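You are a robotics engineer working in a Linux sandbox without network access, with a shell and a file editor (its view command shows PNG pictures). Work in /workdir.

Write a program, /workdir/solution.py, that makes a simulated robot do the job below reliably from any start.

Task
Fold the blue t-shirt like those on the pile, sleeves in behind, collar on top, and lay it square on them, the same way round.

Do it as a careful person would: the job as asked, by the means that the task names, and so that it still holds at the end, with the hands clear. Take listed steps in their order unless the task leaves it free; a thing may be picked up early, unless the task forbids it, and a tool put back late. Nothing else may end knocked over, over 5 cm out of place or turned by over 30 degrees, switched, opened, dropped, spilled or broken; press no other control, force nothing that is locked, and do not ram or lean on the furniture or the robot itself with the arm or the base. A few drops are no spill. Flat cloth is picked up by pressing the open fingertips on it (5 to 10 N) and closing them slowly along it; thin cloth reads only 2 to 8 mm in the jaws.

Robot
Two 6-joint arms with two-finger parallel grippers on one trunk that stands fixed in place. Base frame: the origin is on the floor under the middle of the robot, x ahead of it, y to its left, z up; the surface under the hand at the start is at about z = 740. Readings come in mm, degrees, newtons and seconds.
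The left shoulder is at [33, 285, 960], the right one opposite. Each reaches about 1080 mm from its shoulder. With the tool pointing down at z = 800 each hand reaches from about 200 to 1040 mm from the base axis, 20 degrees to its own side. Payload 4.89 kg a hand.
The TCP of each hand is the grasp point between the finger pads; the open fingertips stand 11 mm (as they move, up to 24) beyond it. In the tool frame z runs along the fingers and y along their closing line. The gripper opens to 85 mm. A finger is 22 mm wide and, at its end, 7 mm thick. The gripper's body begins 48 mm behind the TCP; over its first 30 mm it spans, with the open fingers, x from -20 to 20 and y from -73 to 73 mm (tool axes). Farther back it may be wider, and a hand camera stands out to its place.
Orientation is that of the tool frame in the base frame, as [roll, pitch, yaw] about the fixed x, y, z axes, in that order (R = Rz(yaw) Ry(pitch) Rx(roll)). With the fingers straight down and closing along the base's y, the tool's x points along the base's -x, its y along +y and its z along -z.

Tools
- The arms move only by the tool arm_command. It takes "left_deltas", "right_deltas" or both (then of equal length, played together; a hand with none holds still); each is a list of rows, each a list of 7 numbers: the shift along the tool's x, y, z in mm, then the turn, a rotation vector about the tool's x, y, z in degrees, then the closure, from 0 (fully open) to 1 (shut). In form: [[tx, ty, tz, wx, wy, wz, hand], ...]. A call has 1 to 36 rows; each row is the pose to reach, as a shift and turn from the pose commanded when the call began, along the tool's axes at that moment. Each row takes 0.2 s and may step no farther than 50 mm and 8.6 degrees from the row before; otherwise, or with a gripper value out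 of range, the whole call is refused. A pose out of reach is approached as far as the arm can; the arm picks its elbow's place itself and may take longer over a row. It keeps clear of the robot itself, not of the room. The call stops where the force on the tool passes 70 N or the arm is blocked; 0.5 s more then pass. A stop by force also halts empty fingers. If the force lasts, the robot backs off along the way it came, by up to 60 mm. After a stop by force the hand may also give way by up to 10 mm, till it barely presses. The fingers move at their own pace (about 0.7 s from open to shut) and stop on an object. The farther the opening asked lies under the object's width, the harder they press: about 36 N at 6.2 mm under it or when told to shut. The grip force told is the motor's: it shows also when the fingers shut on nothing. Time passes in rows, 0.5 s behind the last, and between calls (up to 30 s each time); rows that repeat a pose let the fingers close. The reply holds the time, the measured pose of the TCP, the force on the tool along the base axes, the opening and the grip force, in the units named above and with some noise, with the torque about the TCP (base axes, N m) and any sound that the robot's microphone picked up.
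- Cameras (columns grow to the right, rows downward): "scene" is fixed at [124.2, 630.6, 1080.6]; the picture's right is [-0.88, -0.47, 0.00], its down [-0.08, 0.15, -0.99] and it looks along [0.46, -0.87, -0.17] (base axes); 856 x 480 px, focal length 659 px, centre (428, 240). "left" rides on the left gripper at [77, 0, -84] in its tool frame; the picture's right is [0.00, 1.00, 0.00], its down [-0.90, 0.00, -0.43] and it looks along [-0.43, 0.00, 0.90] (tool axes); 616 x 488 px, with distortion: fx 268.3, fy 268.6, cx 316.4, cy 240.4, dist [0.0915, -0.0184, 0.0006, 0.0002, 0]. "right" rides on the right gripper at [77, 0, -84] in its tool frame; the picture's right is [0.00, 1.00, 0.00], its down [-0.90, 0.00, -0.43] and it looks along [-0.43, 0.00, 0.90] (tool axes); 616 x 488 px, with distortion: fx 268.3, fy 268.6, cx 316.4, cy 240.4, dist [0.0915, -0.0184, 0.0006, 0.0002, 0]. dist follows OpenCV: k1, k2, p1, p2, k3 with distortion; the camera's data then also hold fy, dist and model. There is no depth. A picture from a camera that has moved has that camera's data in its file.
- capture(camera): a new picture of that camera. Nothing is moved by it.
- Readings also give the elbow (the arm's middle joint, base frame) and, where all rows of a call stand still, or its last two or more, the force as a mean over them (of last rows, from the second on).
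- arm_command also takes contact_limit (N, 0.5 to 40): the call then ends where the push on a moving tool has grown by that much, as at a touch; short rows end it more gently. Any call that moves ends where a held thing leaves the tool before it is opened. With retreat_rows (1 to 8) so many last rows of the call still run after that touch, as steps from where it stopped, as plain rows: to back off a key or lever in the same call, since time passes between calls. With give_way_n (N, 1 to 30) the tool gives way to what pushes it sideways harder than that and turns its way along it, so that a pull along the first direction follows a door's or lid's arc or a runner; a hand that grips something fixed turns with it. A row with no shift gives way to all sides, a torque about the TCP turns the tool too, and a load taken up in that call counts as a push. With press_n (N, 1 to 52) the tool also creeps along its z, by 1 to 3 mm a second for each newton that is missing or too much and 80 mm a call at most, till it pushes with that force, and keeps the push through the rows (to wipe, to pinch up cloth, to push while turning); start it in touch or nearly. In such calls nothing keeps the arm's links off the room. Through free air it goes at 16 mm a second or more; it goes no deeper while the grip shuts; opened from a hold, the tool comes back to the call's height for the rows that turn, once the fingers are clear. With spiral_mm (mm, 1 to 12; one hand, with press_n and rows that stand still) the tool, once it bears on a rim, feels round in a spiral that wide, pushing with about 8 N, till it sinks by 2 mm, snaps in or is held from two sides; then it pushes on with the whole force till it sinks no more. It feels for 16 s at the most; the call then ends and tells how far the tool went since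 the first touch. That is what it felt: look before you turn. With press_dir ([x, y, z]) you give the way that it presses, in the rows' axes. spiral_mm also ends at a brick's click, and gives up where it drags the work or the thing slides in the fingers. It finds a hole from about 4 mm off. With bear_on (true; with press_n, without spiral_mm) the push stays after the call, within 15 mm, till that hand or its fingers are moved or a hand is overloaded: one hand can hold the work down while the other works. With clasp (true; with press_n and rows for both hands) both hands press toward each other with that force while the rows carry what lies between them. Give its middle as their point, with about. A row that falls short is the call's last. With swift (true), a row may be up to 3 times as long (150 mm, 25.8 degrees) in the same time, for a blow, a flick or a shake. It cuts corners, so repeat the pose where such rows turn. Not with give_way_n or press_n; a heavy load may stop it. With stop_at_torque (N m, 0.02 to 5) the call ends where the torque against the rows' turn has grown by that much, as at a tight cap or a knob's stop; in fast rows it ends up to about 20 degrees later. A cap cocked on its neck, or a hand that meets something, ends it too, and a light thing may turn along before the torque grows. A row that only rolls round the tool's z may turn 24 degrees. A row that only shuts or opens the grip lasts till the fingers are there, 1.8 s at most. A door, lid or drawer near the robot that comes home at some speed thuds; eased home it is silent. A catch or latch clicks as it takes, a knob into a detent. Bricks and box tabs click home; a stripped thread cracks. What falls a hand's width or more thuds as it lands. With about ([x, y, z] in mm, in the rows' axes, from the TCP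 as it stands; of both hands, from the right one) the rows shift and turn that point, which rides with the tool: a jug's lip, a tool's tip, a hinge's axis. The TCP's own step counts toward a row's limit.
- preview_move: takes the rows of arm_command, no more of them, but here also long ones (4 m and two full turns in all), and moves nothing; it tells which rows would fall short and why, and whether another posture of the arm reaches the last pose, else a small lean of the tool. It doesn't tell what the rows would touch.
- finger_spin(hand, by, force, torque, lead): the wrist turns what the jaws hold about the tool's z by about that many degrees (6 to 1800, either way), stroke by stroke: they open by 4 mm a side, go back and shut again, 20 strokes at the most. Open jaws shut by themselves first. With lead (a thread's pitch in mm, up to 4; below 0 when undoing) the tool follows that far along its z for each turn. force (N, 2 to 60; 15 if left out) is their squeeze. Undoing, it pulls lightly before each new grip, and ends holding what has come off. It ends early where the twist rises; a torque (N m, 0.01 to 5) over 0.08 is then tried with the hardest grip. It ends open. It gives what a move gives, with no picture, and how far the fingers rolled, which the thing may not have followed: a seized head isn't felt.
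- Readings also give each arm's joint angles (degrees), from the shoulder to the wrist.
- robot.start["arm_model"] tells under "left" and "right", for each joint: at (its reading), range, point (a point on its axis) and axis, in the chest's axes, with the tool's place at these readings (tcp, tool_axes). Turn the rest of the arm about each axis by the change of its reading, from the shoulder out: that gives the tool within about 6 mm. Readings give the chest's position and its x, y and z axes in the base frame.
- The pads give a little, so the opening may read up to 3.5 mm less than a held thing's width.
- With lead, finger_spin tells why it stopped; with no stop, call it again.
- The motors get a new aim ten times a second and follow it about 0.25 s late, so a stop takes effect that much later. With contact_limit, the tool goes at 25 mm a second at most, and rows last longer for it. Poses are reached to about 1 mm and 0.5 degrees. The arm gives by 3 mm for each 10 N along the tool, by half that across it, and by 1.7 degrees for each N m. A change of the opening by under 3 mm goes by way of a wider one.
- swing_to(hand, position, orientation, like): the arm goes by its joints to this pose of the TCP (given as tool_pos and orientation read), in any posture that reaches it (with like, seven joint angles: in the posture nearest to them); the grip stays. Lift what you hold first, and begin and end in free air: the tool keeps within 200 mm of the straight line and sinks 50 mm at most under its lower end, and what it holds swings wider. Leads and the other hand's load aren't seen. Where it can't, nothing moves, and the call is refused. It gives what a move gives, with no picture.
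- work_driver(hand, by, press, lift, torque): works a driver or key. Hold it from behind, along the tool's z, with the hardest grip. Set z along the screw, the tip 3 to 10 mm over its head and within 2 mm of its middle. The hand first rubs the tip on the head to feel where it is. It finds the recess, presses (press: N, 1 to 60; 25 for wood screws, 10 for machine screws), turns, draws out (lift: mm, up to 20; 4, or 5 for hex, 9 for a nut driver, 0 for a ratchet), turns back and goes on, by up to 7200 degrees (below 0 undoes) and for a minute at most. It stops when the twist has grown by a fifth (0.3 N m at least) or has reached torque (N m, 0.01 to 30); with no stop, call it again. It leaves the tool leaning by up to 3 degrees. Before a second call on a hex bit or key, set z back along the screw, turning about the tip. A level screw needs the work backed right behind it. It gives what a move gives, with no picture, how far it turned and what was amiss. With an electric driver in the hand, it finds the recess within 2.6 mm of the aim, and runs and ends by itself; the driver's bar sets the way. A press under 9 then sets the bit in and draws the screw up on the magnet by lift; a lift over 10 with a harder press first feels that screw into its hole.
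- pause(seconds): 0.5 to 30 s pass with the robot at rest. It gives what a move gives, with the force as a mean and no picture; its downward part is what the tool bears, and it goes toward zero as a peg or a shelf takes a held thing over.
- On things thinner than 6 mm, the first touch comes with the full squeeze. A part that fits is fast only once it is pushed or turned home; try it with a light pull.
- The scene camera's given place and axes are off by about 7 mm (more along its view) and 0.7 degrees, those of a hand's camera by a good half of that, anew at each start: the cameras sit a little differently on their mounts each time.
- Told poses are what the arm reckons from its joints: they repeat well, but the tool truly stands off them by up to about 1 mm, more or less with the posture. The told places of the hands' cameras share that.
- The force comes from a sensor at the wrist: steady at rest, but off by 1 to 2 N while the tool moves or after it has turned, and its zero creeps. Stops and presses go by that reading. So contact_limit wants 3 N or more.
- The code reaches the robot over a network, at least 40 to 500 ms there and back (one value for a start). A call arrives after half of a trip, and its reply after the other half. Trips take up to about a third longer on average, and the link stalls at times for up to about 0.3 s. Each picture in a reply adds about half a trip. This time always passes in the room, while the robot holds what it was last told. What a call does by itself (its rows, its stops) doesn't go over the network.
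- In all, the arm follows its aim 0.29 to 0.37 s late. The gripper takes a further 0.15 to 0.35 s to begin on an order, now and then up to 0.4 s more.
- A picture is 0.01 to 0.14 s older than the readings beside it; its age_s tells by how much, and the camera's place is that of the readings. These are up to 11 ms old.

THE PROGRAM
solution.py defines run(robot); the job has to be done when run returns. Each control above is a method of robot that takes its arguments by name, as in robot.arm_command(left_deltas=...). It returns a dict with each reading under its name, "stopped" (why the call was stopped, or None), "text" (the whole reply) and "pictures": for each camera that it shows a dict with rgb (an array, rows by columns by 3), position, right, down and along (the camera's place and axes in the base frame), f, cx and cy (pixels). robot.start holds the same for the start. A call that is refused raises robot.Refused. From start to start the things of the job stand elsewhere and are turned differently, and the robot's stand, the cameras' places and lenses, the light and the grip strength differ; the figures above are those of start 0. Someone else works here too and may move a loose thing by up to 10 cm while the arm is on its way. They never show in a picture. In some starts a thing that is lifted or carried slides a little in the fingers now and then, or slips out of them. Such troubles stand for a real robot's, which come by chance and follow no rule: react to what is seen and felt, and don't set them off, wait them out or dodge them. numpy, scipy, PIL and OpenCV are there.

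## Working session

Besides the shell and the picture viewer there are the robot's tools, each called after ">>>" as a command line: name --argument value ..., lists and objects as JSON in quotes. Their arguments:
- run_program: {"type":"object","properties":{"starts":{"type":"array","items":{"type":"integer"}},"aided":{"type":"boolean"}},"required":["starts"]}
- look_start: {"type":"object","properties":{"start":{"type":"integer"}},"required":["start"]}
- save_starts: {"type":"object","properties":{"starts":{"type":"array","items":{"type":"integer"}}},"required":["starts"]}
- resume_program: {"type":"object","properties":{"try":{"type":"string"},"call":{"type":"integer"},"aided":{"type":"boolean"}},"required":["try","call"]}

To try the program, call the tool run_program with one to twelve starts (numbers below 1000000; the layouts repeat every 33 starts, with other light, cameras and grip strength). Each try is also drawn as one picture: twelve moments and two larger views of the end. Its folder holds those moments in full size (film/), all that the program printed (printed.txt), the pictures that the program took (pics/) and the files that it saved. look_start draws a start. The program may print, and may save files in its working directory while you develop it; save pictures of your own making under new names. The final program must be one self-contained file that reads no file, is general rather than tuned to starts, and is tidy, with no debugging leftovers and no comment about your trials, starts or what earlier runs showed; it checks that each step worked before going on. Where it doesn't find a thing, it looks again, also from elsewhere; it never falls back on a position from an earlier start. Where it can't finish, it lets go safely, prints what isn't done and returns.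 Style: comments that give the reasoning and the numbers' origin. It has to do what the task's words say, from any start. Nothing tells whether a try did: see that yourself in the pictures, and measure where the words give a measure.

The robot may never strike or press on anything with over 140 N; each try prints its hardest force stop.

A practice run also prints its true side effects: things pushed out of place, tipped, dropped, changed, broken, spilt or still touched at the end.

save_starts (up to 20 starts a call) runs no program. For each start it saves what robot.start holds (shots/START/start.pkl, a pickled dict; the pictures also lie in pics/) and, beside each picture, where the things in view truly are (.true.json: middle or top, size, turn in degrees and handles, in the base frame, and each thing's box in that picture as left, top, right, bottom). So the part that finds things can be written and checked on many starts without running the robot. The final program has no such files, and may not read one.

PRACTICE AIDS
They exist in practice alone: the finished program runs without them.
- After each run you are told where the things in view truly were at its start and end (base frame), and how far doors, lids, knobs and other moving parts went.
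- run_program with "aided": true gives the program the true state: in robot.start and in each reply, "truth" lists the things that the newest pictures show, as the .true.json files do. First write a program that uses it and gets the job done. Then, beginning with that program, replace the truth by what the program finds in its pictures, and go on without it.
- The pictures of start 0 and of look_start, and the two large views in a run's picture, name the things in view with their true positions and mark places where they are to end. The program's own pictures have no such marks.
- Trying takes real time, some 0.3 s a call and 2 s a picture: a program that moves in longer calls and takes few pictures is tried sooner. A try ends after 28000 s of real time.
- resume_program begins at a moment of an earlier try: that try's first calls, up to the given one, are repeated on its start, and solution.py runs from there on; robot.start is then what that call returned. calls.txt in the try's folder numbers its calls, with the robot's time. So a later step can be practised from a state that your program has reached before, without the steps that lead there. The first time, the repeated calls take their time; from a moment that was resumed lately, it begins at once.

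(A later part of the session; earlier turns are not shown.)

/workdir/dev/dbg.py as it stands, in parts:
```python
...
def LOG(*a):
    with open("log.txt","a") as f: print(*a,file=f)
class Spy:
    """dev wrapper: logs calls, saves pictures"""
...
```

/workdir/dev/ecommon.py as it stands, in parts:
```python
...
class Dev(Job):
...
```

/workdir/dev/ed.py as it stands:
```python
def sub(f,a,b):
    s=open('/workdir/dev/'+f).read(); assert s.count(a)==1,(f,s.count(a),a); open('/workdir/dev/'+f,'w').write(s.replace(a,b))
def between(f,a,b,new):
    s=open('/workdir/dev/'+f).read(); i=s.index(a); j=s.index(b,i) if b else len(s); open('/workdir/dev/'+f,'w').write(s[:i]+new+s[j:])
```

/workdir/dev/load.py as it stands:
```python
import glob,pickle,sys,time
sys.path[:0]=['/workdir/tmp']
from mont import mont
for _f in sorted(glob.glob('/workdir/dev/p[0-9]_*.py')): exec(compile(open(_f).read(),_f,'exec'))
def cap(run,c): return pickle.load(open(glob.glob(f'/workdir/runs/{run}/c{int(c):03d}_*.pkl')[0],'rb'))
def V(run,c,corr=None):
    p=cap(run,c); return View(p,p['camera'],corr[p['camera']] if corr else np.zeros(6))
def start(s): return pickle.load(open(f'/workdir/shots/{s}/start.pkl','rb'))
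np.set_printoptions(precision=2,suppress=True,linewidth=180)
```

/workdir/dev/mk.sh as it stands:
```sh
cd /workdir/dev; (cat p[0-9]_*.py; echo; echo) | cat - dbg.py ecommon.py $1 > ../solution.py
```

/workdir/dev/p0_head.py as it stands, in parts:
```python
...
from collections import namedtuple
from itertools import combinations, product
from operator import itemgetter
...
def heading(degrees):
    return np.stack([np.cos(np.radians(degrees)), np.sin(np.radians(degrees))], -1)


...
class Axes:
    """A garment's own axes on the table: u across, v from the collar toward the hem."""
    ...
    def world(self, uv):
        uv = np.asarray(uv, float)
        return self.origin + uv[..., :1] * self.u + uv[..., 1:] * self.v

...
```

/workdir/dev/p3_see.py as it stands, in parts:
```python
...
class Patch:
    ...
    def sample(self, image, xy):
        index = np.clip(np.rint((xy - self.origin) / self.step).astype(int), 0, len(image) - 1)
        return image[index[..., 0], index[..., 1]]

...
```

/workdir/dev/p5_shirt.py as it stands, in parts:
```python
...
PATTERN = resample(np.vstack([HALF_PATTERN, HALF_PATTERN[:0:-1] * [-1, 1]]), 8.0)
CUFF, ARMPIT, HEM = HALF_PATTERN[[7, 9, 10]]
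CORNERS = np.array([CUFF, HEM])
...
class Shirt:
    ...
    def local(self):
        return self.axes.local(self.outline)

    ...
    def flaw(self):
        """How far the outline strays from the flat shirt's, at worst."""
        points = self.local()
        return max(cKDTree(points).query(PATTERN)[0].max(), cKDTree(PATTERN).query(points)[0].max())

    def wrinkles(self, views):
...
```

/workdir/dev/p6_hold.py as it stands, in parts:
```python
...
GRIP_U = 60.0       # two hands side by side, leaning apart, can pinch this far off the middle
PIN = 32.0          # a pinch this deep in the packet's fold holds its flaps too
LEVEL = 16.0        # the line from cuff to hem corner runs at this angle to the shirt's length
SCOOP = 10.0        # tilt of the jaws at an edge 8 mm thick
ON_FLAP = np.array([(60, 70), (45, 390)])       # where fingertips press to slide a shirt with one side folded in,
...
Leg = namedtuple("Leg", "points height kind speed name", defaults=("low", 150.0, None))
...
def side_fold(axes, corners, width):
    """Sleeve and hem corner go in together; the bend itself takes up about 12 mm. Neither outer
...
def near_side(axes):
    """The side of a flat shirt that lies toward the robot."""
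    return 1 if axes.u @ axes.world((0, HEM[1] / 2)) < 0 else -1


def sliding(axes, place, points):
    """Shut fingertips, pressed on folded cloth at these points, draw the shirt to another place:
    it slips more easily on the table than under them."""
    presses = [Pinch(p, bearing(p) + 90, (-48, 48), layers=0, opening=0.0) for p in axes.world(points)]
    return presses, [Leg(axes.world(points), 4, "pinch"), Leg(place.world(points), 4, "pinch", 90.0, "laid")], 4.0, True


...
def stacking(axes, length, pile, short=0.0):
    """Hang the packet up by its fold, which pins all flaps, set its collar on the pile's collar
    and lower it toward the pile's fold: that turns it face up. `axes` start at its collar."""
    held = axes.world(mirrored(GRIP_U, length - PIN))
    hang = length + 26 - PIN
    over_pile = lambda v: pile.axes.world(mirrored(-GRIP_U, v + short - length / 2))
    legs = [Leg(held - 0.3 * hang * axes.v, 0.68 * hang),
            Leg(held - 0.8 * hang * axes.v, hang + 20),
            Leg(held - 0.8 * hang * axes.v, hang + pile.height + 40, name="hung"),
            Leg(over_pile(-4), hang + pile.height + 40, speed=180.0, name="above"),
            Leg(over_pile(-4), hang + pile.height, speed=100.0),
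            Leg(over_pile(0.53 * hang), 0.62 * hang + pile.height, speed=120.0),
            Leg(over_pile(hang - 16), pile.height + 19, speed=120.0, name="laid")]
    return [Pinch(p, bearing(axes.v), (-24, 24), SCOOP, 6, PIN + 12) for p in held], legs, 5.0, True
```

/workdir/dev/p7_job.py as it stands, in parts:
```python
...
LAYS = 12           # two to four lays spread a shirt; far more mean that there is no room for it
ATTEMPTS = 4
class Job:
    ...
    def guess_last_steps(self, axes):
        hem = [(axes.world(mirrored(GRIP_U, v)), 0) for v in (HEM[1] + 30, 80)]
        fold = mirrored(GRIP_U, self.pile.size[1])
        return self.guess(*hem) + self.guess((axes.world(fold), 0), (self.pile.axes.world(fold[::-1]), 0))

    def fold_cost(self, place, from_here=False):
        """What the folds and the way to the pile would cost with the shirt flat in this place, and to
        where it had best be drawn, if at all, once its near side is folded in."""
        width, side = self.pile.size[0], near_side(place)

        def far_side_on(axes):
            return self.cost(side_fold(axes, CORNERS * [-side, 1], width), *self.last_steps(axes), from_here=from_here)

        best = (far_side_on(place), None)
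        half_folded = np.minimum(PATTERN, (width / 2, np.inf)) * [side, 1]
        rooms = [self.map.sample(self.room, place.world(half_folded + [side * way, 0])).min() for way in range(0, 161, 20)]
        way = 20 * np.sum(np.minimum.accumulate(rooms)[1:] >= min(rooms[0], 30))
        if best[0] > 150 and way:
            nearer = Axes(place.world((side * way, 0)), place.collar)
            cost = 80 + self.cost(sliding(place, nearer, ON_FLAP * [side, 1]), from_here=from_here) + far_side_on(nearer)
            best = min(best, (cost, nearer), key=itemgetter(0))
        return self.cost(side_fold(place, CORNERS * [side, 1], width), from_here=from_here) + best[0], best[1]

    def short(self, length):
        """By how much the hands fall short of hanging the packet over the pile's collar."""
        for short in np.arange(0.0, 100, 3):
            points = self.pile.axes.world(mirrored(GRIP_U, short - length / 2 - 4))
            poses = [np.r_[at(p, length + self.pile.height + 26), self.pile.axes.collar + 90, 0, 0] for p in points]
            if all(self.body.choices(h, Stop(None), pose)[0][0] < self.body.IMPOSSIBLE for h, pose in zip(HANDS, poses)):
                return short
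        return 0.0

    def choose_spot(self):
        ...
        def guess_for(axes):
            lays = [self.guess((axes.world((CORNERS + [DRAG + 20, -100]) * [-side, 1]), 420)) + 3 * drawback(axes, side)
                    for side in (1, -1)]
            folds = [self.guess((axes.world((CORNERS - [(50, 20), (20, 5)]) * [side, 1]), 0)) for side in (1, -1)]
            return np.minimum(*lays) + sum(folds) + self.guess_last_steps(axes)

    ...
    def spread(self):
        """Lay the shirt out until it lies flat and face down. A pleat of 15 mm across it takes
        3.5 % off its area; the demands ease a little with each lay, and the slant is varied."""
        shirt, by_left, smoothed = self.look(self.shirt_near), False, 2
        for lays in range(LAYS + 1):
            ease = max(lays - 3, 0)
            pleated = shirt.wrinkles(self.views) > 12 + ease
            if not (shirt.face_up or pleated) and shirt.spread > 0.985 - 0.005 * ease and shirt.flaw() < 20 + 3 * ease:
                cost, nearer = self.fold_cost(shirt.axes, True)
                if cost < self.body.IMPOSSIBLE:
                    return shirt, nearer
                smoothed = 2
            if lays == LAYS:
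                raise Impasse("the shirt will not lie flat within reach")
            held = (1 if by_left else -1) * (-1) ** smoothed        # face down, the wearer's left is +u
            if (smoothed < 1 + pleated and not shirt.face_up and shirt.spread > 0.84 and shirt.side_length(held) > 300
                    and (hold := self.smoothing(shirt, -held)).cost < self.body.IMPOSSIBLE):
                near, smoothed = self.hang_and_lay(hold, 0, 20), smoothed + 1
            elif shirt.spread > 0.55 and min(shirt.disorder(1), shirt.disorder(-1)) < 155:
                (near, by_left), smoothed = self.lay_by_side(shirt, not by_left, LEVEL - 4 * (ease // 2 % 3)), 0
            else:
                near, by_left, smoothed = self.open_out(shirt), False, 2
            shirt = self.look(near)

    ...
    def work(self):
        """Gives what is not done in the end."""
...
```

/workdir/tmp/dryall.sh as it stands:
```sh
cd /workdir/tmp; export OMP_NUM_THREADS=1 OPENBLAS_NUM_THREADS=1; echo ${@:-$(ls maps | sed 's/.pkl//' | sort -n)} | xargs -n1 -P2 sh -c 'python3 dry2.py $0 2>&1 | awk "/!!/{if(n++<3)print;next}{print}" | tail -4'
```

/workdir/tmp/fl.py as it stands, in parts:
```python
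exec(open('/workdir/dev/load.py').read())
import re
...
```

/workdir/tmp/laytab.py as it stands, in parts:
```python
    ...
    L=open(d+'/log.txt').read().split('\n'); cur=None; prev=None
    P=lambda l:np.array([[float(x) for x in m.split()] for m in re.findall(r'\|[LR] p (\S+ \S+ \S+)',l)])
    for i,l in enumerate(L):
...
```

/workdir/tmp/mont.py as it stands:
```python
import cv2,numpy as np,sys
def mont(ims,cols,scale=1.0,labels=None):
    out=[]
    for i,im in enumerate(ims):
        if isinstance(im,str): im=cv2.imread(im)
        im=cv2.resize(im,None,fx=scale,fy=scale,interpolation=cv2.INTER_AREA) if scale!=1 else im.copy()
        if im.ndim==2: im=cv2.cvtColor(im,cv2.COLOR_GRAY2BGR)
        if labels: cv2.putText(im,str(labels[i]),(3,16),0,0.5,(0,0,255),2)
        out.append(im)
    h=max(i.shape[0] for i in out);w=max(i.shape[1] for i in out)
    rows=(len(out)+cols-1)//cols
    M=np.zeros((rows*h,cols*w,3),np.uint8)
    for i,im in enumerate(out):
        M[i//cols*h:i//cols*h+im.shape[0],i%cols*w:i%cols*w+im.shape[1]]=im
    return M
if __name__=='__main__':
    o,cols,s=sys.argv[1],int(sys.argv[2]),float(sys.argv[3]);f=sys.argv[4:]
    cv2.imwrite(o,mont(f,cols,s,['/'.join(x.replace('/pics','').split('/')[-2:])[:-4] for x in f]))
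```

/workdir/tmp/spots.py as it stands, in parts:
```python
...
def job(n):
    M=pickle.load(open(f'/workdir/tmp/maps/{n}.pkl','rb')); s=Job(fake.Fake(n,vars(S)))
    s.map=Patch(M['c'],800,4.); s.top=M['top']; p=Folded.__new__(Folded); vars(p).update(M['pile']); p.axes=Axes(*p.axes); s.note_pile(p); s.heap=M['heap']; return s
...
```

View /workdir/tmp/a.png

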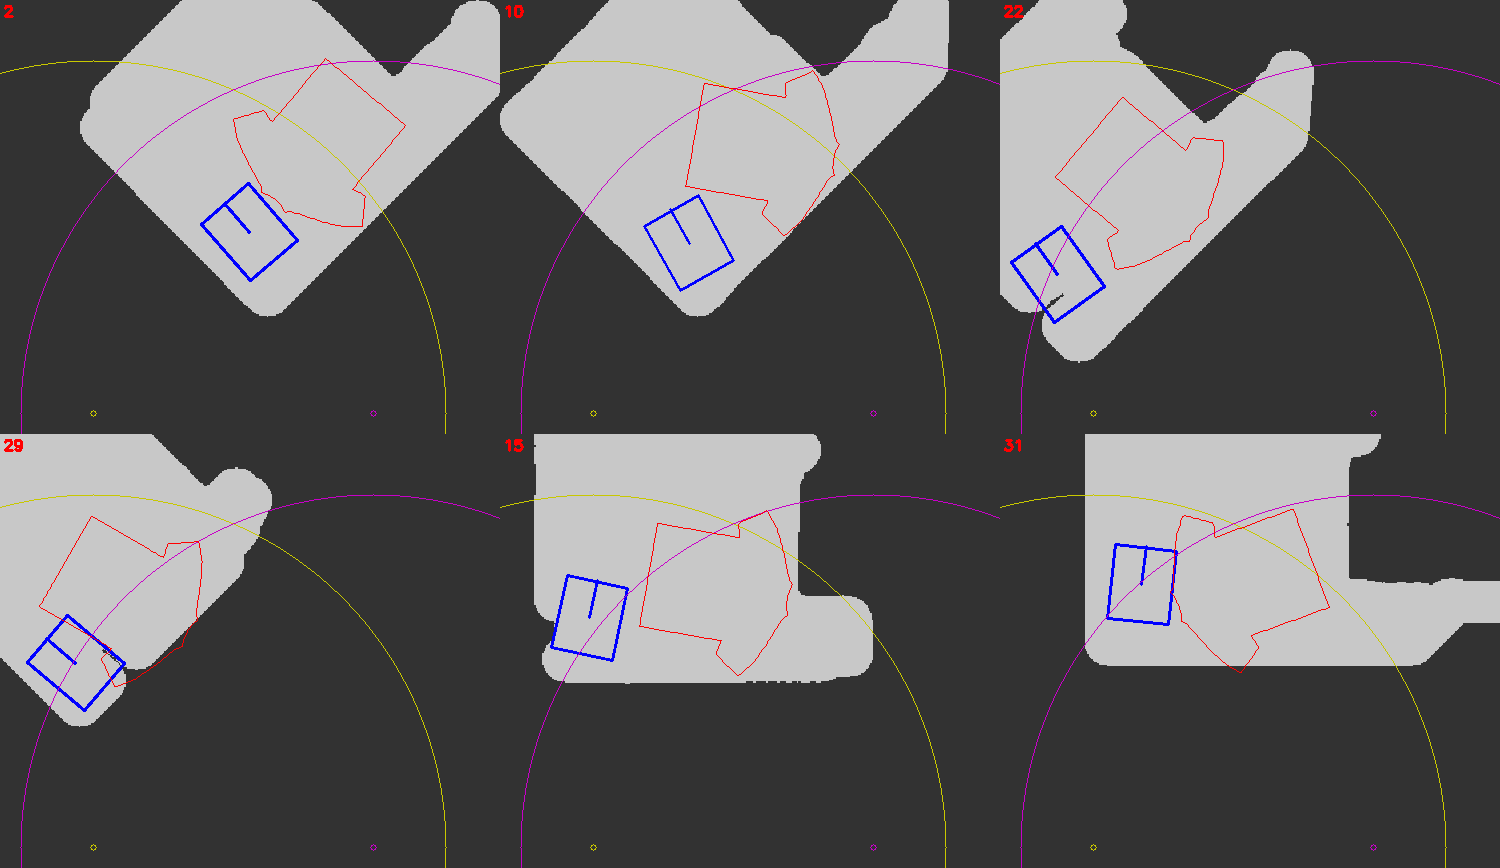

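```bash
cd /workdir/tmp; cat ../dev/dbg.py; tail -42 ../runs/036_start519/log.txt | cut -c1-260; cat pin.py
```

```text
import time as _time, pickle as _pickle
_T0=_time.time()
def LOG(*a):
    with open("log.txt","a") as f: print(*a,file=f)
class Spy:
    """dev wrapper: logs calls, saves pictures"""
    def __init__(s,robot):
        s._r=robot; s.Refused=robot.Refused; s.n=0; s.truth={}
        s.start=dict(robot.start)
        if "left_tool_pos" not in s.start: s.start.update(robot.pause(seconds=0.5))
        if "arm_model" not in s.start: s.start["arm_model"]=ARM_MODEL
        s._t(s.start)
    def _t(s,r):
        seen={}
        for t in r.get("truth") or []:
            if t["name"].startswith("folded") and t["centre"][2]<785: continue
            s.truth[t["name"]]=t
            if t["name"]=="blue t-shirt": seen=t
        return seen
    def __getattr__(s,name):
        f=getattr(s._r,name)
        def g(**k):
            r=f(**k); s.n+=1; t=s._t(r)
            if name=="capture":
                p=dict(r["pictures"][k["camera"]]); p["truth"]=r.get("truth"); p["camera"]=k["camera"]; p["read"]=getattr(s,"_last",None) if "_last" in s.__dict__ else None
                _pickle.dump(p,open("c%03d_%s.pkl"%(s.n,k["camera"]),"wb"))
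                LOG(s.n,"capture",k["camera"],{a:t[a] for a in("own_corners","neck","lies_open","top_z")} if t else "")
            elif "left_tool_pos" in r:
                s._last={a:b for a,b in r.items() if a not in("pictures","truth")}
                rows=len(k.get("left_deltas") or k.get("right_deltas") or [])
                extra=[l for l in r["text"].split("\n") if not l.startswith(("left_","right_","time_s","chest","left joints","right joints"))]
                I=lambda v:" ".join("%.0f"%x for x in v)
                LOG(s.n,name[:5],rows,{a:b for a,b in k.items() if "deltas" not in a} or "","t=%.1f w=%.0f"%(r["time_s"],_time.time()-_T0),*["|%s p %s f %s g %s"%(h[0].upper(),I(r[h+"_tool_pos"])," ".join("%.1f"%x for x in r[h+"_force"]),r[h+"_gripper_width"]) for h in HANDS],*[e[:150] for e in extra])
            return r
        return g
ARM_MODEL={'left': {'at': [11.23, 2.79, 0.0, 99.53, 102.36, 89.93, 11.4], 'range': [[-170.0, 170.0], [-95.0, 112.0], [0.0, 0.0], [2.0, 164.0], [-66.0, 273.0], [-170.0, 170.0], [-175.0, 175.0]], 'point': [[60.0, 420.0, 0.0], [33.1, 284.6, 0.0], [33.1, 284.6, 0.0], [78.9, 409.1, 424.5], [454.6, 334.5, 340.8], [429.8, 209.9, 340.8], [528.0, 190.3, 240.9]], 'axis': [[0.0, 0.0, -1.0], [0.1948, 0.9808, 0.0], [0.0, 0.0, 0.0], [0.1948, 0.9808, 0.0], [-0.1948, -0.9808, 0.0], [0.9808, -0.1948, 0.0007], [-0.0004, 0.0013, 1.0]], 'slides': [False, False, False, False, False, False, False], 'tcp': [528.0, 190.1, 98.9], 'tool_axes': [[-1.0, -0.0029, -0.0004], [-0.0029, 1.0, -0.0013], [0.0004, -0.0013, -1.0]]}, 'right': {'at': [2.16, 3.78, 0.0, 96.52, 100.29, 90.0, 2.18], 'range': [[-170.0, 170.0], [-95.0, 112.0], [0.0, 0.0], [2.0, 164.0], [-66.0, 273.0], [-170.0, 170.0], [-175.0, 175.0]], 'point': [[60.0, -420.0, 0.0], [54.8, -282.1, 0.0],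 [54.8, -282.1, 0.0], [87.7, -412.0, 424.1], [473.1, -397.4, 354.0], [468.4, -270.5, 354.0], [568.3, -266.8, 254.0]], 'axis': [[0.0, 0.0, 1.0], [-0.0376, 0.9993, 0.0], [0.0, 0.0, 0.0], [-0.0376, 0.9993, 0.0], [0.0376, -0.9993, 0.0], [-0.9993, -0.0376, 0.0002], [-0.0002, 0.0001, -1.0]], 'slides': [False, False, False, False, False, False, False], 'tcp': [568.2, -266.7, 111.9], 'tool_axes': [[-1.0, 0.0004, 0.0002], [0.0004, 1.0, 0.0001], [-0.0002, 0.0001, -1.0]]}}
106 arm_c 22  t=262.2 w=926 |L p 713 -106 855 f -1.0 -0.2 0.6 g 44.1 |R p 772 -236 856 f 1.8 2.1 -0.1 g 44.5
107 pause 0 {'seconds': 0.5} t=263.4 w=927 |L p 714 -106 856 f -1.0 -0.7 0.0 g 44.1 |R p 772 -236 856 f 2.1 2.2 -0.3 g 44.5
108 arm_c 5  t=265.2 w=930 |L p 713 -106 768 f -0.8 0.2 0.4 g 44.1 |R p 772 -238 768 f 2.7 2.3 0.2 g 44.5
109 arm_c 6 {'press_n': 6.7, 'press_dir': [0.06453230825295797, -0.16985471759606946, 0.9833539322654405]} t=267.1 w=941 |L p 713 -106 768 f -0.8 -0.4 0.8 g 44.1 |R p 754 -246 766 f 5.5 2.2 9.2 g 3.2
110 arm_c 6 {'press_n': 7.0, 'press_dir': [0.001745328365898316, 0.17364791318569825, 0.9848062530646053]} t=269.1 w=952 |L p 694 -113 767 f 1.1 1.7 7.8 g 3.2 |R p 753 -246 766 f 5.1 2.2 9.0 g 3.2
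#width [3.2, 3.2]
111 arm_c 18  t=273.5 w=992 |L p 376 -225 784 f 0.0 -0.6 0.4 g 3.2 |R p 413 -372 783 f 3.5 2.6 -0.2 g 3.2
112 arm_c 3  t=275.4 w=1010 |L p 362 -230 789 f -0.4 -0.1 0.5 g 30.0 |R p 399 -378 783 f 2.3 2.1 -1.3 g 30.0
113 arm_c 4  t=277.0 w=1018 |L p 359 -232 848 f -0.7 -0.4 0.0 g 30.0 |R p 391 -380 854 f 2.3 1.7 -1.5 g 30.0
114 arm_c 20  t=281.8 w=1021 |L p 617 -129 1126 f -0.2 1.3 -0.3 g 30.0 |R p 568 -363 1130 f -1.0 0.4 2.5 g 30.0
115 arm_c 1  t=283.6 w=1022 |L p 617 -129 1126 f -0.8 1.1 0.0 g 85.1 |R p 567 -363 1130 f -0.7 0.5 2.5 g 84.7
116 capture left {'own_corners': [[345.0, -276.0, 748.0], [367.0, -340.0, 753.0], [409.0, -260.0, 756.0], [451.0, -319.0, 747.0]], 'neck': [337.0, -326.0, 742.0], 'lies_open': 0.28, 'top_z': 780.0}
117 capture right {'own_corners': [[345.0, -276.0, 748.0], [367.0, -340.0, 753.0], [409.0, -260.0, 756.0], [451.0, -319.0, 747.0]], 'neck': [337.0, -326.0, 742.0], 'lies_open': 0.28, 'top_z': 780.0}
#shirt 117 [338, -325] 201.1 spread 0.265 misfit 0.0 flaw 230 False L [218, 218, 217] W [[-89, 93], [-90, 99], [-85, 104]]
#hold attempt 5.1 ways r0,l0 [('down', [[515, -200, 749, -70, -4, -18], [555, -313, 747, 110, -11, 0]]), ('laid', [[435, 93, 824, -72, 8, -23], [473, -21, 820, 108, 0, 0]])]
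118 arm_c 21  t=290.1 w=1029 |L p 516 -191 857 f -1.1 -0.2 0.0 g 44.1 |R p 560 -313 859 f 2.2 2.6 -0.6 g 44.8
119 pause 0 {'seconds': 0.5} t=291.2 w=1030 |L p 516 -191 857 f -1.1 -0.2 0.2 g 44.1 |R p 561 -313 859 f 1.9 2.4 -0.8 g 44.8
120 arm_c 5  t=293.0 w=1035 |L p 516 -193 772 f -1.1 -0.3 1.1 g 44.5 |R p 560 -313 772 f 1.8 1.8 0.3 g 44.8
121 arm_c 6 {'press_n': 6.2, 'press_dir': [0.06975647374412527, -0.1749395415611277, 0.9821049797089757]} t=295.6 w=1057 |L p 516 -193 772 f -0.8 -0.5 0.5 g 44.5 |R p 541 -321 772 f 3.0 3.8 8.8 g 6.5
122 arm_c 6 {'press_n': 7.2, 'press_dir': [0.2739592186924324, 0.1736127191519778, 0.9459413143753095]} t=297.6 w=1078 |L p 497 -200 773 f 2.3 0.1 7.7 g 6.8 |R p 540 -321 772 f 3.1 3.1 9.2 g 6.5
#width [6.8, 6.5]
123 arm_c 14  t=301.1 w=1111 |L p 330 -255 1072 f -0.6 -1.2 -1.2 g 5.5 |R p 374 -379 1074 f 2.6 2.5 -2.0 g 6.5
#hung 123
124 arm_c 16  t=305.2 w=1142 |L p 624 165 1074 f -1.8 -0.7 0.0 g 5.5 |R p 663 42 1078 f 2.0 2.3 -1.5 g 6.5
#above 124
125 capture scene {'own_corners': [[598.0, 150.0, 880.0], [642.0, 28.0, 874.0], [627.0, 121.0, 921.0], [660.0, 65.0, 950.0]], 'neck': [649.0, 89.0, 839.0], 'lies_open': 0.09, 'top_z': 1075.0}
126 arm_c 15  t=309.2 w=1185 |L p 432 103 847 f -1.1 -0.5 2.1 g 5.5 |R p 474 -20 844 f 3.3 3.2 0.2 g 6.5
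#laid 126
127 arm_c 3  t=311.2 w=1206 |L p 418 99 846 f -1.2 -0.3 -0.1 g 30.0 |R p 459 -25 844 f 3.2 1.6 -1.0 g 29.6
128 arm_c 4  t=312.8 w=1218 |L p 409 94 912 f -1.2 -0.6 -0.5 g 30.0 |R p 449 -29 914 f 2.4 1.7 -1.6 g 29.6
129 arm_c 19  t=317.4 w=1221 |L p 564 175 1049 f -0.7 1.6 0.1 g 30.0 |R p 626 -10 1050 f -0.4 1.1 1.5 g 29.6
130 arm_c 1  t=319.3 w=1222 |L p 564 175 1049 f -0.3 1.4 -0.1 g 84.7 |R p 626 -10 1049 f -0.2 1.3 1.8 g 85.1
131 capture left {'own_corners': [[555.0, 146.0, 806.0], [606.0, -27.0, 797.0], [553.0, 92.0, 808.0], [564.0, 35.0, 822.0]], 'neck': [644.0, 96.0, 804.0], 'lies_open': 0.32, 'top_z': 843.0}
132 capture right {'own_corners': [[555.0, 146.0, 806.0], [606.0, -27.0, 797.0], [553.0, 92.0, 808.0], [564.0, 35.0, 822.0]], 'neck': [644.0, 96.0, 804.0], 'lies_open': 0.32, 'top_z': 843.0}
133 arm_c 14  t=323.6 w=1227 |L p 550 146 1059 f -1.2 0.0 0.2 g 84.7 |R p 568 -15 1059 f 1.9 1.6 0.0 g 85.1
134 capture left {'own_corners': [[555.0, 146.0, 806.0], [606.0, -27.0, 797.0], [553.0, 92.0, 808.0], [564.0, 35.0, 822.0]], 'neck': [644.0, 96.0, 804.0], 'lies_open': 0.32, 'top_z': 843.0}
135 capture right {'own_corners': [[555.0, 146.0, 806.0], [606.0, -27.0, 797.0], [553.0, 92.0, 808.0], [564.0, 35.0, 822.0]], 'neck': [644.0, 96.0, 804.0], 'lies_open': 0.32, 'top_z': 843.0}
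#! faults []
#final [-1, 7] ang -0.5 [200, 238] h 88 full 0.91 print 1926 [0, 31] {'top_z': 843.0}
#corners [[73, -43], [-107, -37], [22, -24], [-35, -17]] [-2, -112]
136 capture scene {'own_corners': [[555.0, 146.0, 806.0], [606.0, -27.0, 797.0], [553.0, 92.0, 808.0], [564.0, 35.0, 822.0]], 'neck': [644.0, 96.0, 804.0], 'lies_open': 0.32, 'top_z': 843.0}
137 arm_c 23  t=330.8 w=1235 |L p 472 -38 1099 f -1.0 1.2 0.1 g 84.7 |R p 486 -496 1007 f -1.0 1.2 1.6 g 85.1
"""pin.py runs: pinches that needed more than one try, by step"""
import sys,glob,re,collections
n=collections.Counter()
for pat in sys.argv[1:]:
  for f in sorted(glob.glob(f'/workdir/runs/{pat}*/log.txt')):
    seq=[]
    for l in list(open(f))+['#hold x 0 0 0']:
        if l.startswith('#hold'):
            if len(seq)>2: print(f.split('/')[3].replace('_start','_'),name,ways,[p[4:] for p in eval(line[line.index('[('):])[0][1]],*seq)
            name,ways,seq,line=l.split()[1],l.split()[4],[],l; n[name]+=1
        if 'press_n' in l: seq.append('/'.join(re.findall(r' g (\S+)',l)))
print(dict(n))
```

```bash
cd /workdir/tmp; cat > stk.py <<'E'
"""stk.py runs: hem corners (u, v from neck) and thickness in packet, hanging, on pile"""
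exec(open('/workdir/dev/load.py').read())
import re
for pat in sys.argv[1:]:
  for d in sorted(glob.glob(f'/workdir/runs/{pat}*')):
    L=open(d+'/log.txt').read().split('\n'); i=[k for k,l in enumerate(L) if l.startswith('#above')]
    if not i or not any('#corners' in l for l in L): continue
    i=i[-1]; T=lambda l:eval(l[l.index('{'):]); caps=[k for k,l in enumerate(L) if 'own_corners' in l]
    a=T(L[[k for k in caps if k<i][-1]]); f=T(L[caps[-1]]); sh=[l for l in L[:i] if l.startswith('#shirt')][-1]; col=float(sh.split('] ')[1].split()[0]); pc=float([l for l in L if l.startswith('#pile')][0].split('] ')[1].split()[0])
    I=lambda x:str(np.round(x).astype(int).tolist()).replace(' ','')
    A=Axes(a['neck'][:2],col); F=Axes(f['neck'][:2],pc); P=np.array([[float(x) for x in m.split()] for m in re.findall(r'\|[LR] p (\S+ \S+ \S+)',L[i-1])]); H=Axes(P.mean(0)[:2],pc)
    h=T(L[i+1]) if '{' in L[i+1] else None
    print(d[-3:],''.join(l[2:] for l in L if l.startswith('#V')),'pk',I(A.local(np.array(a['own_corners'])[:2,:2])*[-1,1]),'t%.0f'%(a['top_z']-740),'| hang',*([I(np.c_[H.local(np.array(h['own_corners'][:2]+[h['neck']])[:,:2]),P.mean(0)[2]-24-np.array(h['own_corners'][:2]+[h['neck']])[:,2]])] if h else []),'| end',I(F.local(np.array(f['own_corners'])[:2,:2])),'t%.0f'%(f['top_z']-802),'g',*re.findall(r' g (\S+)',L[i-1]))
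E
python3 stk.py 035 036
```

```text
421  280 pk [[8,44],[-16,35]] t45 | hang [[75,9,182],[-52,13,178],[3,-10,216]] | end [[82,47],[-67,51]] t36 g 4.1 6.7
422  200 pk [[11,27],[-50,53]] t41 | hang [[14,21,161],[-47,8,158],[6,-12,206]] | end [[16,78],[-38,66]] t40 g 7.2 6.8
436  200 pk [[28,61],[-61,-5]] t57 | hang [[157,11,140],[-63,47,198],[14,-26,200]] | end [[134,85],[-52,61]] t42 g 2.9 4.8
441  200 pk [[16,29],[-61,21]] t41 | hang [[70,12,176],[-35,9,174],[11,-19,207]] | end [[65,59],[-68,69]] t41 g 6.5 6.5
448  140 pk [[22,38],[-26,24]] t45 | hang [[46,8,168],[-50,1,179],[9,-18,219]] | end [[46,77],[-72,74]] t41 g 7.0 6.1
449  200 pk [[7,39],[-32,24]] t38 | hang [[49,22,167],[-28,20,175],[13,-6,215]] | end [[43,71],[-43,65]] t37 g 6.4 8.0
451  140 pk [[40,27],[-7,24]] t45 | hang [[61,-3,168],[-17,3,168],[-16,-46,192]] | end [[72,58],[-2,71]] t46 g 6.8 4.9
453  140 pk [[55,27],[-7,39]] t59 | hang [[115,18,162],[-49,15,184],[20,-5,210]] | end [[98,64],[-65,50]] t41 g 7.5 5.2
459  280 pk [[63,78],[-52,31]] t45 | hang [[89,4,154],[-68,27,164],[-10,-15,220]] | end [[105,92],[-76,93]] t46 g 3.9 4.5
475  280 pk [[-9,44],[-53,19]] t51 | hang [[35,9,177],[-57,38,172],[0,-15,214]] | end [[35,56],[-63,90]] t41 g 7.6 5.9
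478  140 pk [[29,27],[-19,44]] t41 | hang [[53,28,170],[-25,19,158],[5,7,220]] | end [[55,76],[-40,111]] t41 g 5.5 6.5
499  32.0 pk [[33,26],[-18,27]] t39 | hang [[36,12,168],[-35,17,172],[2,-19,211]] | end [[37,71],[-47,75]] t39 g 6.8 7.2
500  40.0 pk [[21,40],[-26,33]] t42 | hang [[28,14,148],[-30,17,162],[0,0,210]] | end [[35,79],[-39,84]] t44 g 7.6 6.8
501  32.0 pk [[30,28],[-22,29]] t45 | hang [[37,12,174],[-46,13,170],[-7,-15,212]] | end [[42,60],[-49,62]] t38 g 6.8 6.4
502  40.0 pk [[39,7],[-22,57]] t45 | hang [[45,11,176],[-31,-3,146],[13,-18,200]] | end [[42,51],[-53,83]] t41 g 6.4 7.2
503  32.0 pk [[18,19],[-22,32]] t38 | hang [[43,15,172],[-31,14,167],[7,-15,206]] | end [[45,49],[-37,60]] t38 g 6.4 6.0
512  40.0 pk [[25,23],[-6,13]] t42 | hang [[29,11,162],[-17,11,171],[-5,-23,198]] | end [[33,71],[-19,56]] t44 g 7.3 7.3
519  32.0 pk [[44,25],[-24,23]] t40 | hang [[59,28,172],[-71,26,178],[-15,-1,213]] | end [[76,68],[-104,75]] t41 g 5.5 6.5
520  40.0 pk [[26,22],[-41,29]] t47 | hang [[28,22,165],[-48,16,163],[-6,-7,205]] | end [[33,63],[-56,65]] t42 g 7.5 7.5
525  32.0 pk [[53,-3],[-16,15]] t52 | hang [[94,42,189],[-32,1,174],[-1,-22,203]] | end [[101,46],[-46,53]] t34 g 5.9 6.8
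```

```bash
cd /workdir/dev; mkdir -p old36; cp p[0-9]_*.py old36/; cat > /tmp/e.py <<'E'
from ed import *
sub('p5_shirt.py','''        """How far the outline strays from the flat shirt's, at worst."""
        points = self.local()
        return max(cKDTree(points).query(PATTERN)[0].max(), cKDTree(PATTERN).query(points)[0].max())
''','''        """How far the outline strays from the flat shirt's, at worst. The cuffs are folded away and count half."""
        return max((cKDTree(other).query(points)[0] / (1 + (abs(points[:, 0]) > HEM[0] + 20))).max()
                   for points, other in permutations((PATTERN, self.local())))
''')
sub('p0_head.py','import combinations, product','import combinations, permutations, product')
sub('p6_hold.py','PIN = 32.0','PIN = 40.0')
sub('p6_hold.py','''            Leg(over_pile(0.53 * hang)''','''            *[Leg(over_pile(16), hang + pile.height - 36, speed=100.0)] * STEEP,
            Leg(over_pile(0.53 * hang)''')
sub('p6_hold.py','LEVEL = 16.0','STEEP = 0\nLEVEL = 16.0')
between('p7_job.py','    def fold_cost(','    def short(','''    def fold_cost(self, place, from_here=False):
        """What both side folds would cost with the shirt flat in this place, and to where it had
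        best be drawn, if at all, once its near side is folded in."""
        width, side = self.pile.size[0], near_side(place)

        def fold(axes, side):
            return self.cost(side_fold(axes, CORNERS * [side, 1], width), from_here=from_here)

        best = (fold(place, -side), None)
        half_folded = np.minimum(PATTERN, (width / 2, np.inf)) * [side, 1]
        rooms = [self.map.sample(self.room, place.world(half_folded + [side * way, 0])).min() for way in range(0, 161, 20)]
        way = 20 * np.sum(np.minimum.accumulate(rooms)[1:] >= min(rooms[0], 30))
        if best[0] > 8 and way:
            nearer = Axes(place.world((side * way, 0)), place.collar)
            cost = 6 + self.cost(sliding(place, nearer, ON_FLAP * [side, 1]), from_here=from_here) + fold(nearer, -side)
            best = min(best, (cost, nearer), key=itemgetter(0))
        return fold(place, side) + best[0], best[1]

''')
sub('p7_job.py','sum(folds) + self.guess_last_steps(axes)','sum(folds) + np.minimum(self.guess_last_steps(axes), 6)')
sub('p7_job.py','> 12 + ease','> 13 + ease')
E
PYTHONPATH=. python3 /tmp/e.py; grep -n "def short" -B3 p7_job.py | head; cat > e30.py <<'E'
def run(robot):
    global LAYS,ATTEMPTS,STEEP
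    r=Spy(robot); STEEP=1; LOG("#V",STEEP); LAYS,ATTEMPTS=7,1; Dev(r).work()
E
sh mk.sh e30.py; cd ../tmp; time SEED=1 sh dryall.sh 2 7 10 15 22 31 9 13 14 0
```

```text
161-            best = min(best, (cost, nearer), key=itemgetter(0))
162-        return fold(place, side) + best[0], best[1]
163-
164:    def short(self, length):
7 62s [794, -73] 260.0 cpu 20.3 4.6 30.0 1.8 @259 0.6 17.0 @190 3.2 24.4 6.8 t=175.8
2 94s [694, -118] 140.0 cpu 53.9 15.8 54.7 13.5 @142 4.6 10.0 @60 36.9 38.2 54.1 t=191.6
15 35s [804, -170] 260.0 cpu 13.2 17.6 45.0 1.6 @263 0.4 2.6 @260 0.5 21.3 60.7 t=179.6
Setback: the shirt will not lie flat within reach.
10 89s [822, -309] 260.0 cpu 51.8 12.3 72.3 17.7 15.6 15.7 15.6 15.4 t=209.0
22 103s [612, 104] 230.0 cpu 6.2 33.0 8.2 29.0 4.9 @160 10.8 20.9 64.2 t=173.4
9 19s [755, -352] 280.0 cpu 3.0 4.6 7.9 1.1 @281 0.5 1.1 @230 1.4 9.6 9.4 t=177.6
31 102s [782, 174] 110.0 cpu 65.1 12.5 52.6 1.1 @113 0.5 8.3 39.3 49.1 t=165.0
13 10s [722, -421] 290.0 cpu 1.2 3.6 5.9 1.1 1.1 @220 1.0 7.2 6.7 t=162.6
0 12s [687, -271] 280.0 cpu 1.2 1.6 4.1 1.2 1.3 @220 0.9 4.9 7.4 t=158.8
14 25s [795, -523] 290.0 cpu 2.1 12.3 17.6 1.1 4.8 @220 1.2 5.7 7.5 t=167.2
real	4m41.092s
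user	9m8.959s
sys	0m2.047s
```

```bash
cd /workdir/tmp; cat > t10.py <<'E'
import sys; a=sys.argv[1:]; sys.argv=['x']
exec(open('spots.py').read().split("if __name__")[0])
s=job(10); rng=np.random.default_rng(1); sp=Axes((822,-309),260.); w=s.pile.size[0]
for k in range(6):
    e=rng.normal(size=3)*[8,9,4]*(k>0); p=Axes(Axes(sp.world(e[:2]+[0,216]),260+e[2]).world((0,-216)),260+e[2]); side=near_side(p)
    hf=np.minimum(PATTERN,(w/2,np.inf))*[side,1]
    print(e.round(),side,[round(s.cost(side_fold(p,CORNERS*[q,1],w),from_here=True)) for q in(side,-side)],[[round(s.map.sample(s.room,p.world(hf+way*heading(t)*[side,1])).min()) for way in range(0,161,20)] for t in(-30,0,30)],s.fold_cost(p,True)[0])
E
python3 t10.py
```

```text
[0. 0. 0.] -1 [4, 64] [[6, 9, -11, -31, -48, -65, -85, -105, -122], [6, 14, 4, -11, -23, -34, -43, -57, -68], [6, 26, 23, 16, 4, -13, -27, -38, -50]] 52.20815252835895
[-10.   8.   2.] -1 [6, 1812] [[23, 11, -11, -31, -48, -65, -85, -102, -122], [23, 17, 4, -11, -23, -37, -47, -62, -77], [23, 26, 18, 4, -14, -25, -38, -50, -62]] 1817.1586809047633
[-4.  5.  1.] -1 [5, 1816] [[14, 11, -11, -28, -45, -65, -85, -102, -122], [14, 17, 6, -9, -20, -31, -45, -57, -72], [14, 26, 24, 9, -9, -20, -32, -45, -57]] 51.860432355031826
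[2. 0. 2.] -1 [6, 1861] [[6, 11, -11, -28, -45, -65, -82, -102, -122], [6, 17, 6, -11, -20, -31, -45, -57, -69], [6, 26, 23, 13, -6, -18, -29, -41, -54]] 44.744052087017664
[-6. -1. -2.] -1 [3, 1144] [[9, 4, -17, -34, -54, -71, -88, -107, -124], [9, 9, -6, -17, -26, -37, -48, -57, -68], [9, 20, 20, 16, -4, -14, -28, -39, -50]] 50.22501778027878
[ 5.  0. -1.] -1 [2, 2304] [[4, 11, -9, -28, -48, -62, -82, -99, -116], [4, 20, 9, -6, -17, -28, -40, -51, -62], [4, 23, 26, 24, 8, -8, -23, -32, -45]] 43.52886580176465
```

```bash
cd /workdir/dev; cat > /tmp/e.py <<'E'
from ed import *
between('p7_job.py','        half_folded = np.minimum','            cost = 6 + self.cost(sliding','''        if best[0] > 8:
            half_folded = np.minimum(PATTERN, (width / 2, np.inf))
            shifts = np.array([way * heading(turn) for way in range(20, 161, 20) for turn in (0, -30, 30)])
            rooms = self.map.sample(self.room, place.world((half_folded + shifts[:, None]) * [side, 1])).min(-1)
            shift = shifts[np.argmax(shifts[:, 0] - np.maximum(35 - rooms, 0) ** 2 / 40)]
            nearer = Axes(place.world(shift * [side, 1]), place.collar)
''')
E
PYTHONPATH=. python3 /tmp/e.py; sh mk.sh e30.py; cd ../tmp; time SEED=1 sh dryall.sh 10 2 31 7
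```

```text
10 69s [805, -219] 250.0 cpu 28.8 12.3 79.8 1.7 @258 0.5 25.0 @270 0.6 50.8 30.6 t=183.8
2 128s [732, -109] 120.0 cpu 38.2 15.8 29.0 20.9 7.6 @125 1.8 18.1 @50 20.1 9.7 53.8 t=227.2
31 59s [894, -324] 280.0 cpu 26.6 12.4 66.3 1.5 @281 0.6 17.8 @270 0.6 18.7 59.6 t=177.4
7 31s [632, -226] 230.0 cpu 2.9 4.6 19.3 1.0 @229 0.5 6.7 @190 3.3 24.4 6.8 t=174.0
real	2m39.945s
user	4m45.767s
sys	0m0.879s
```

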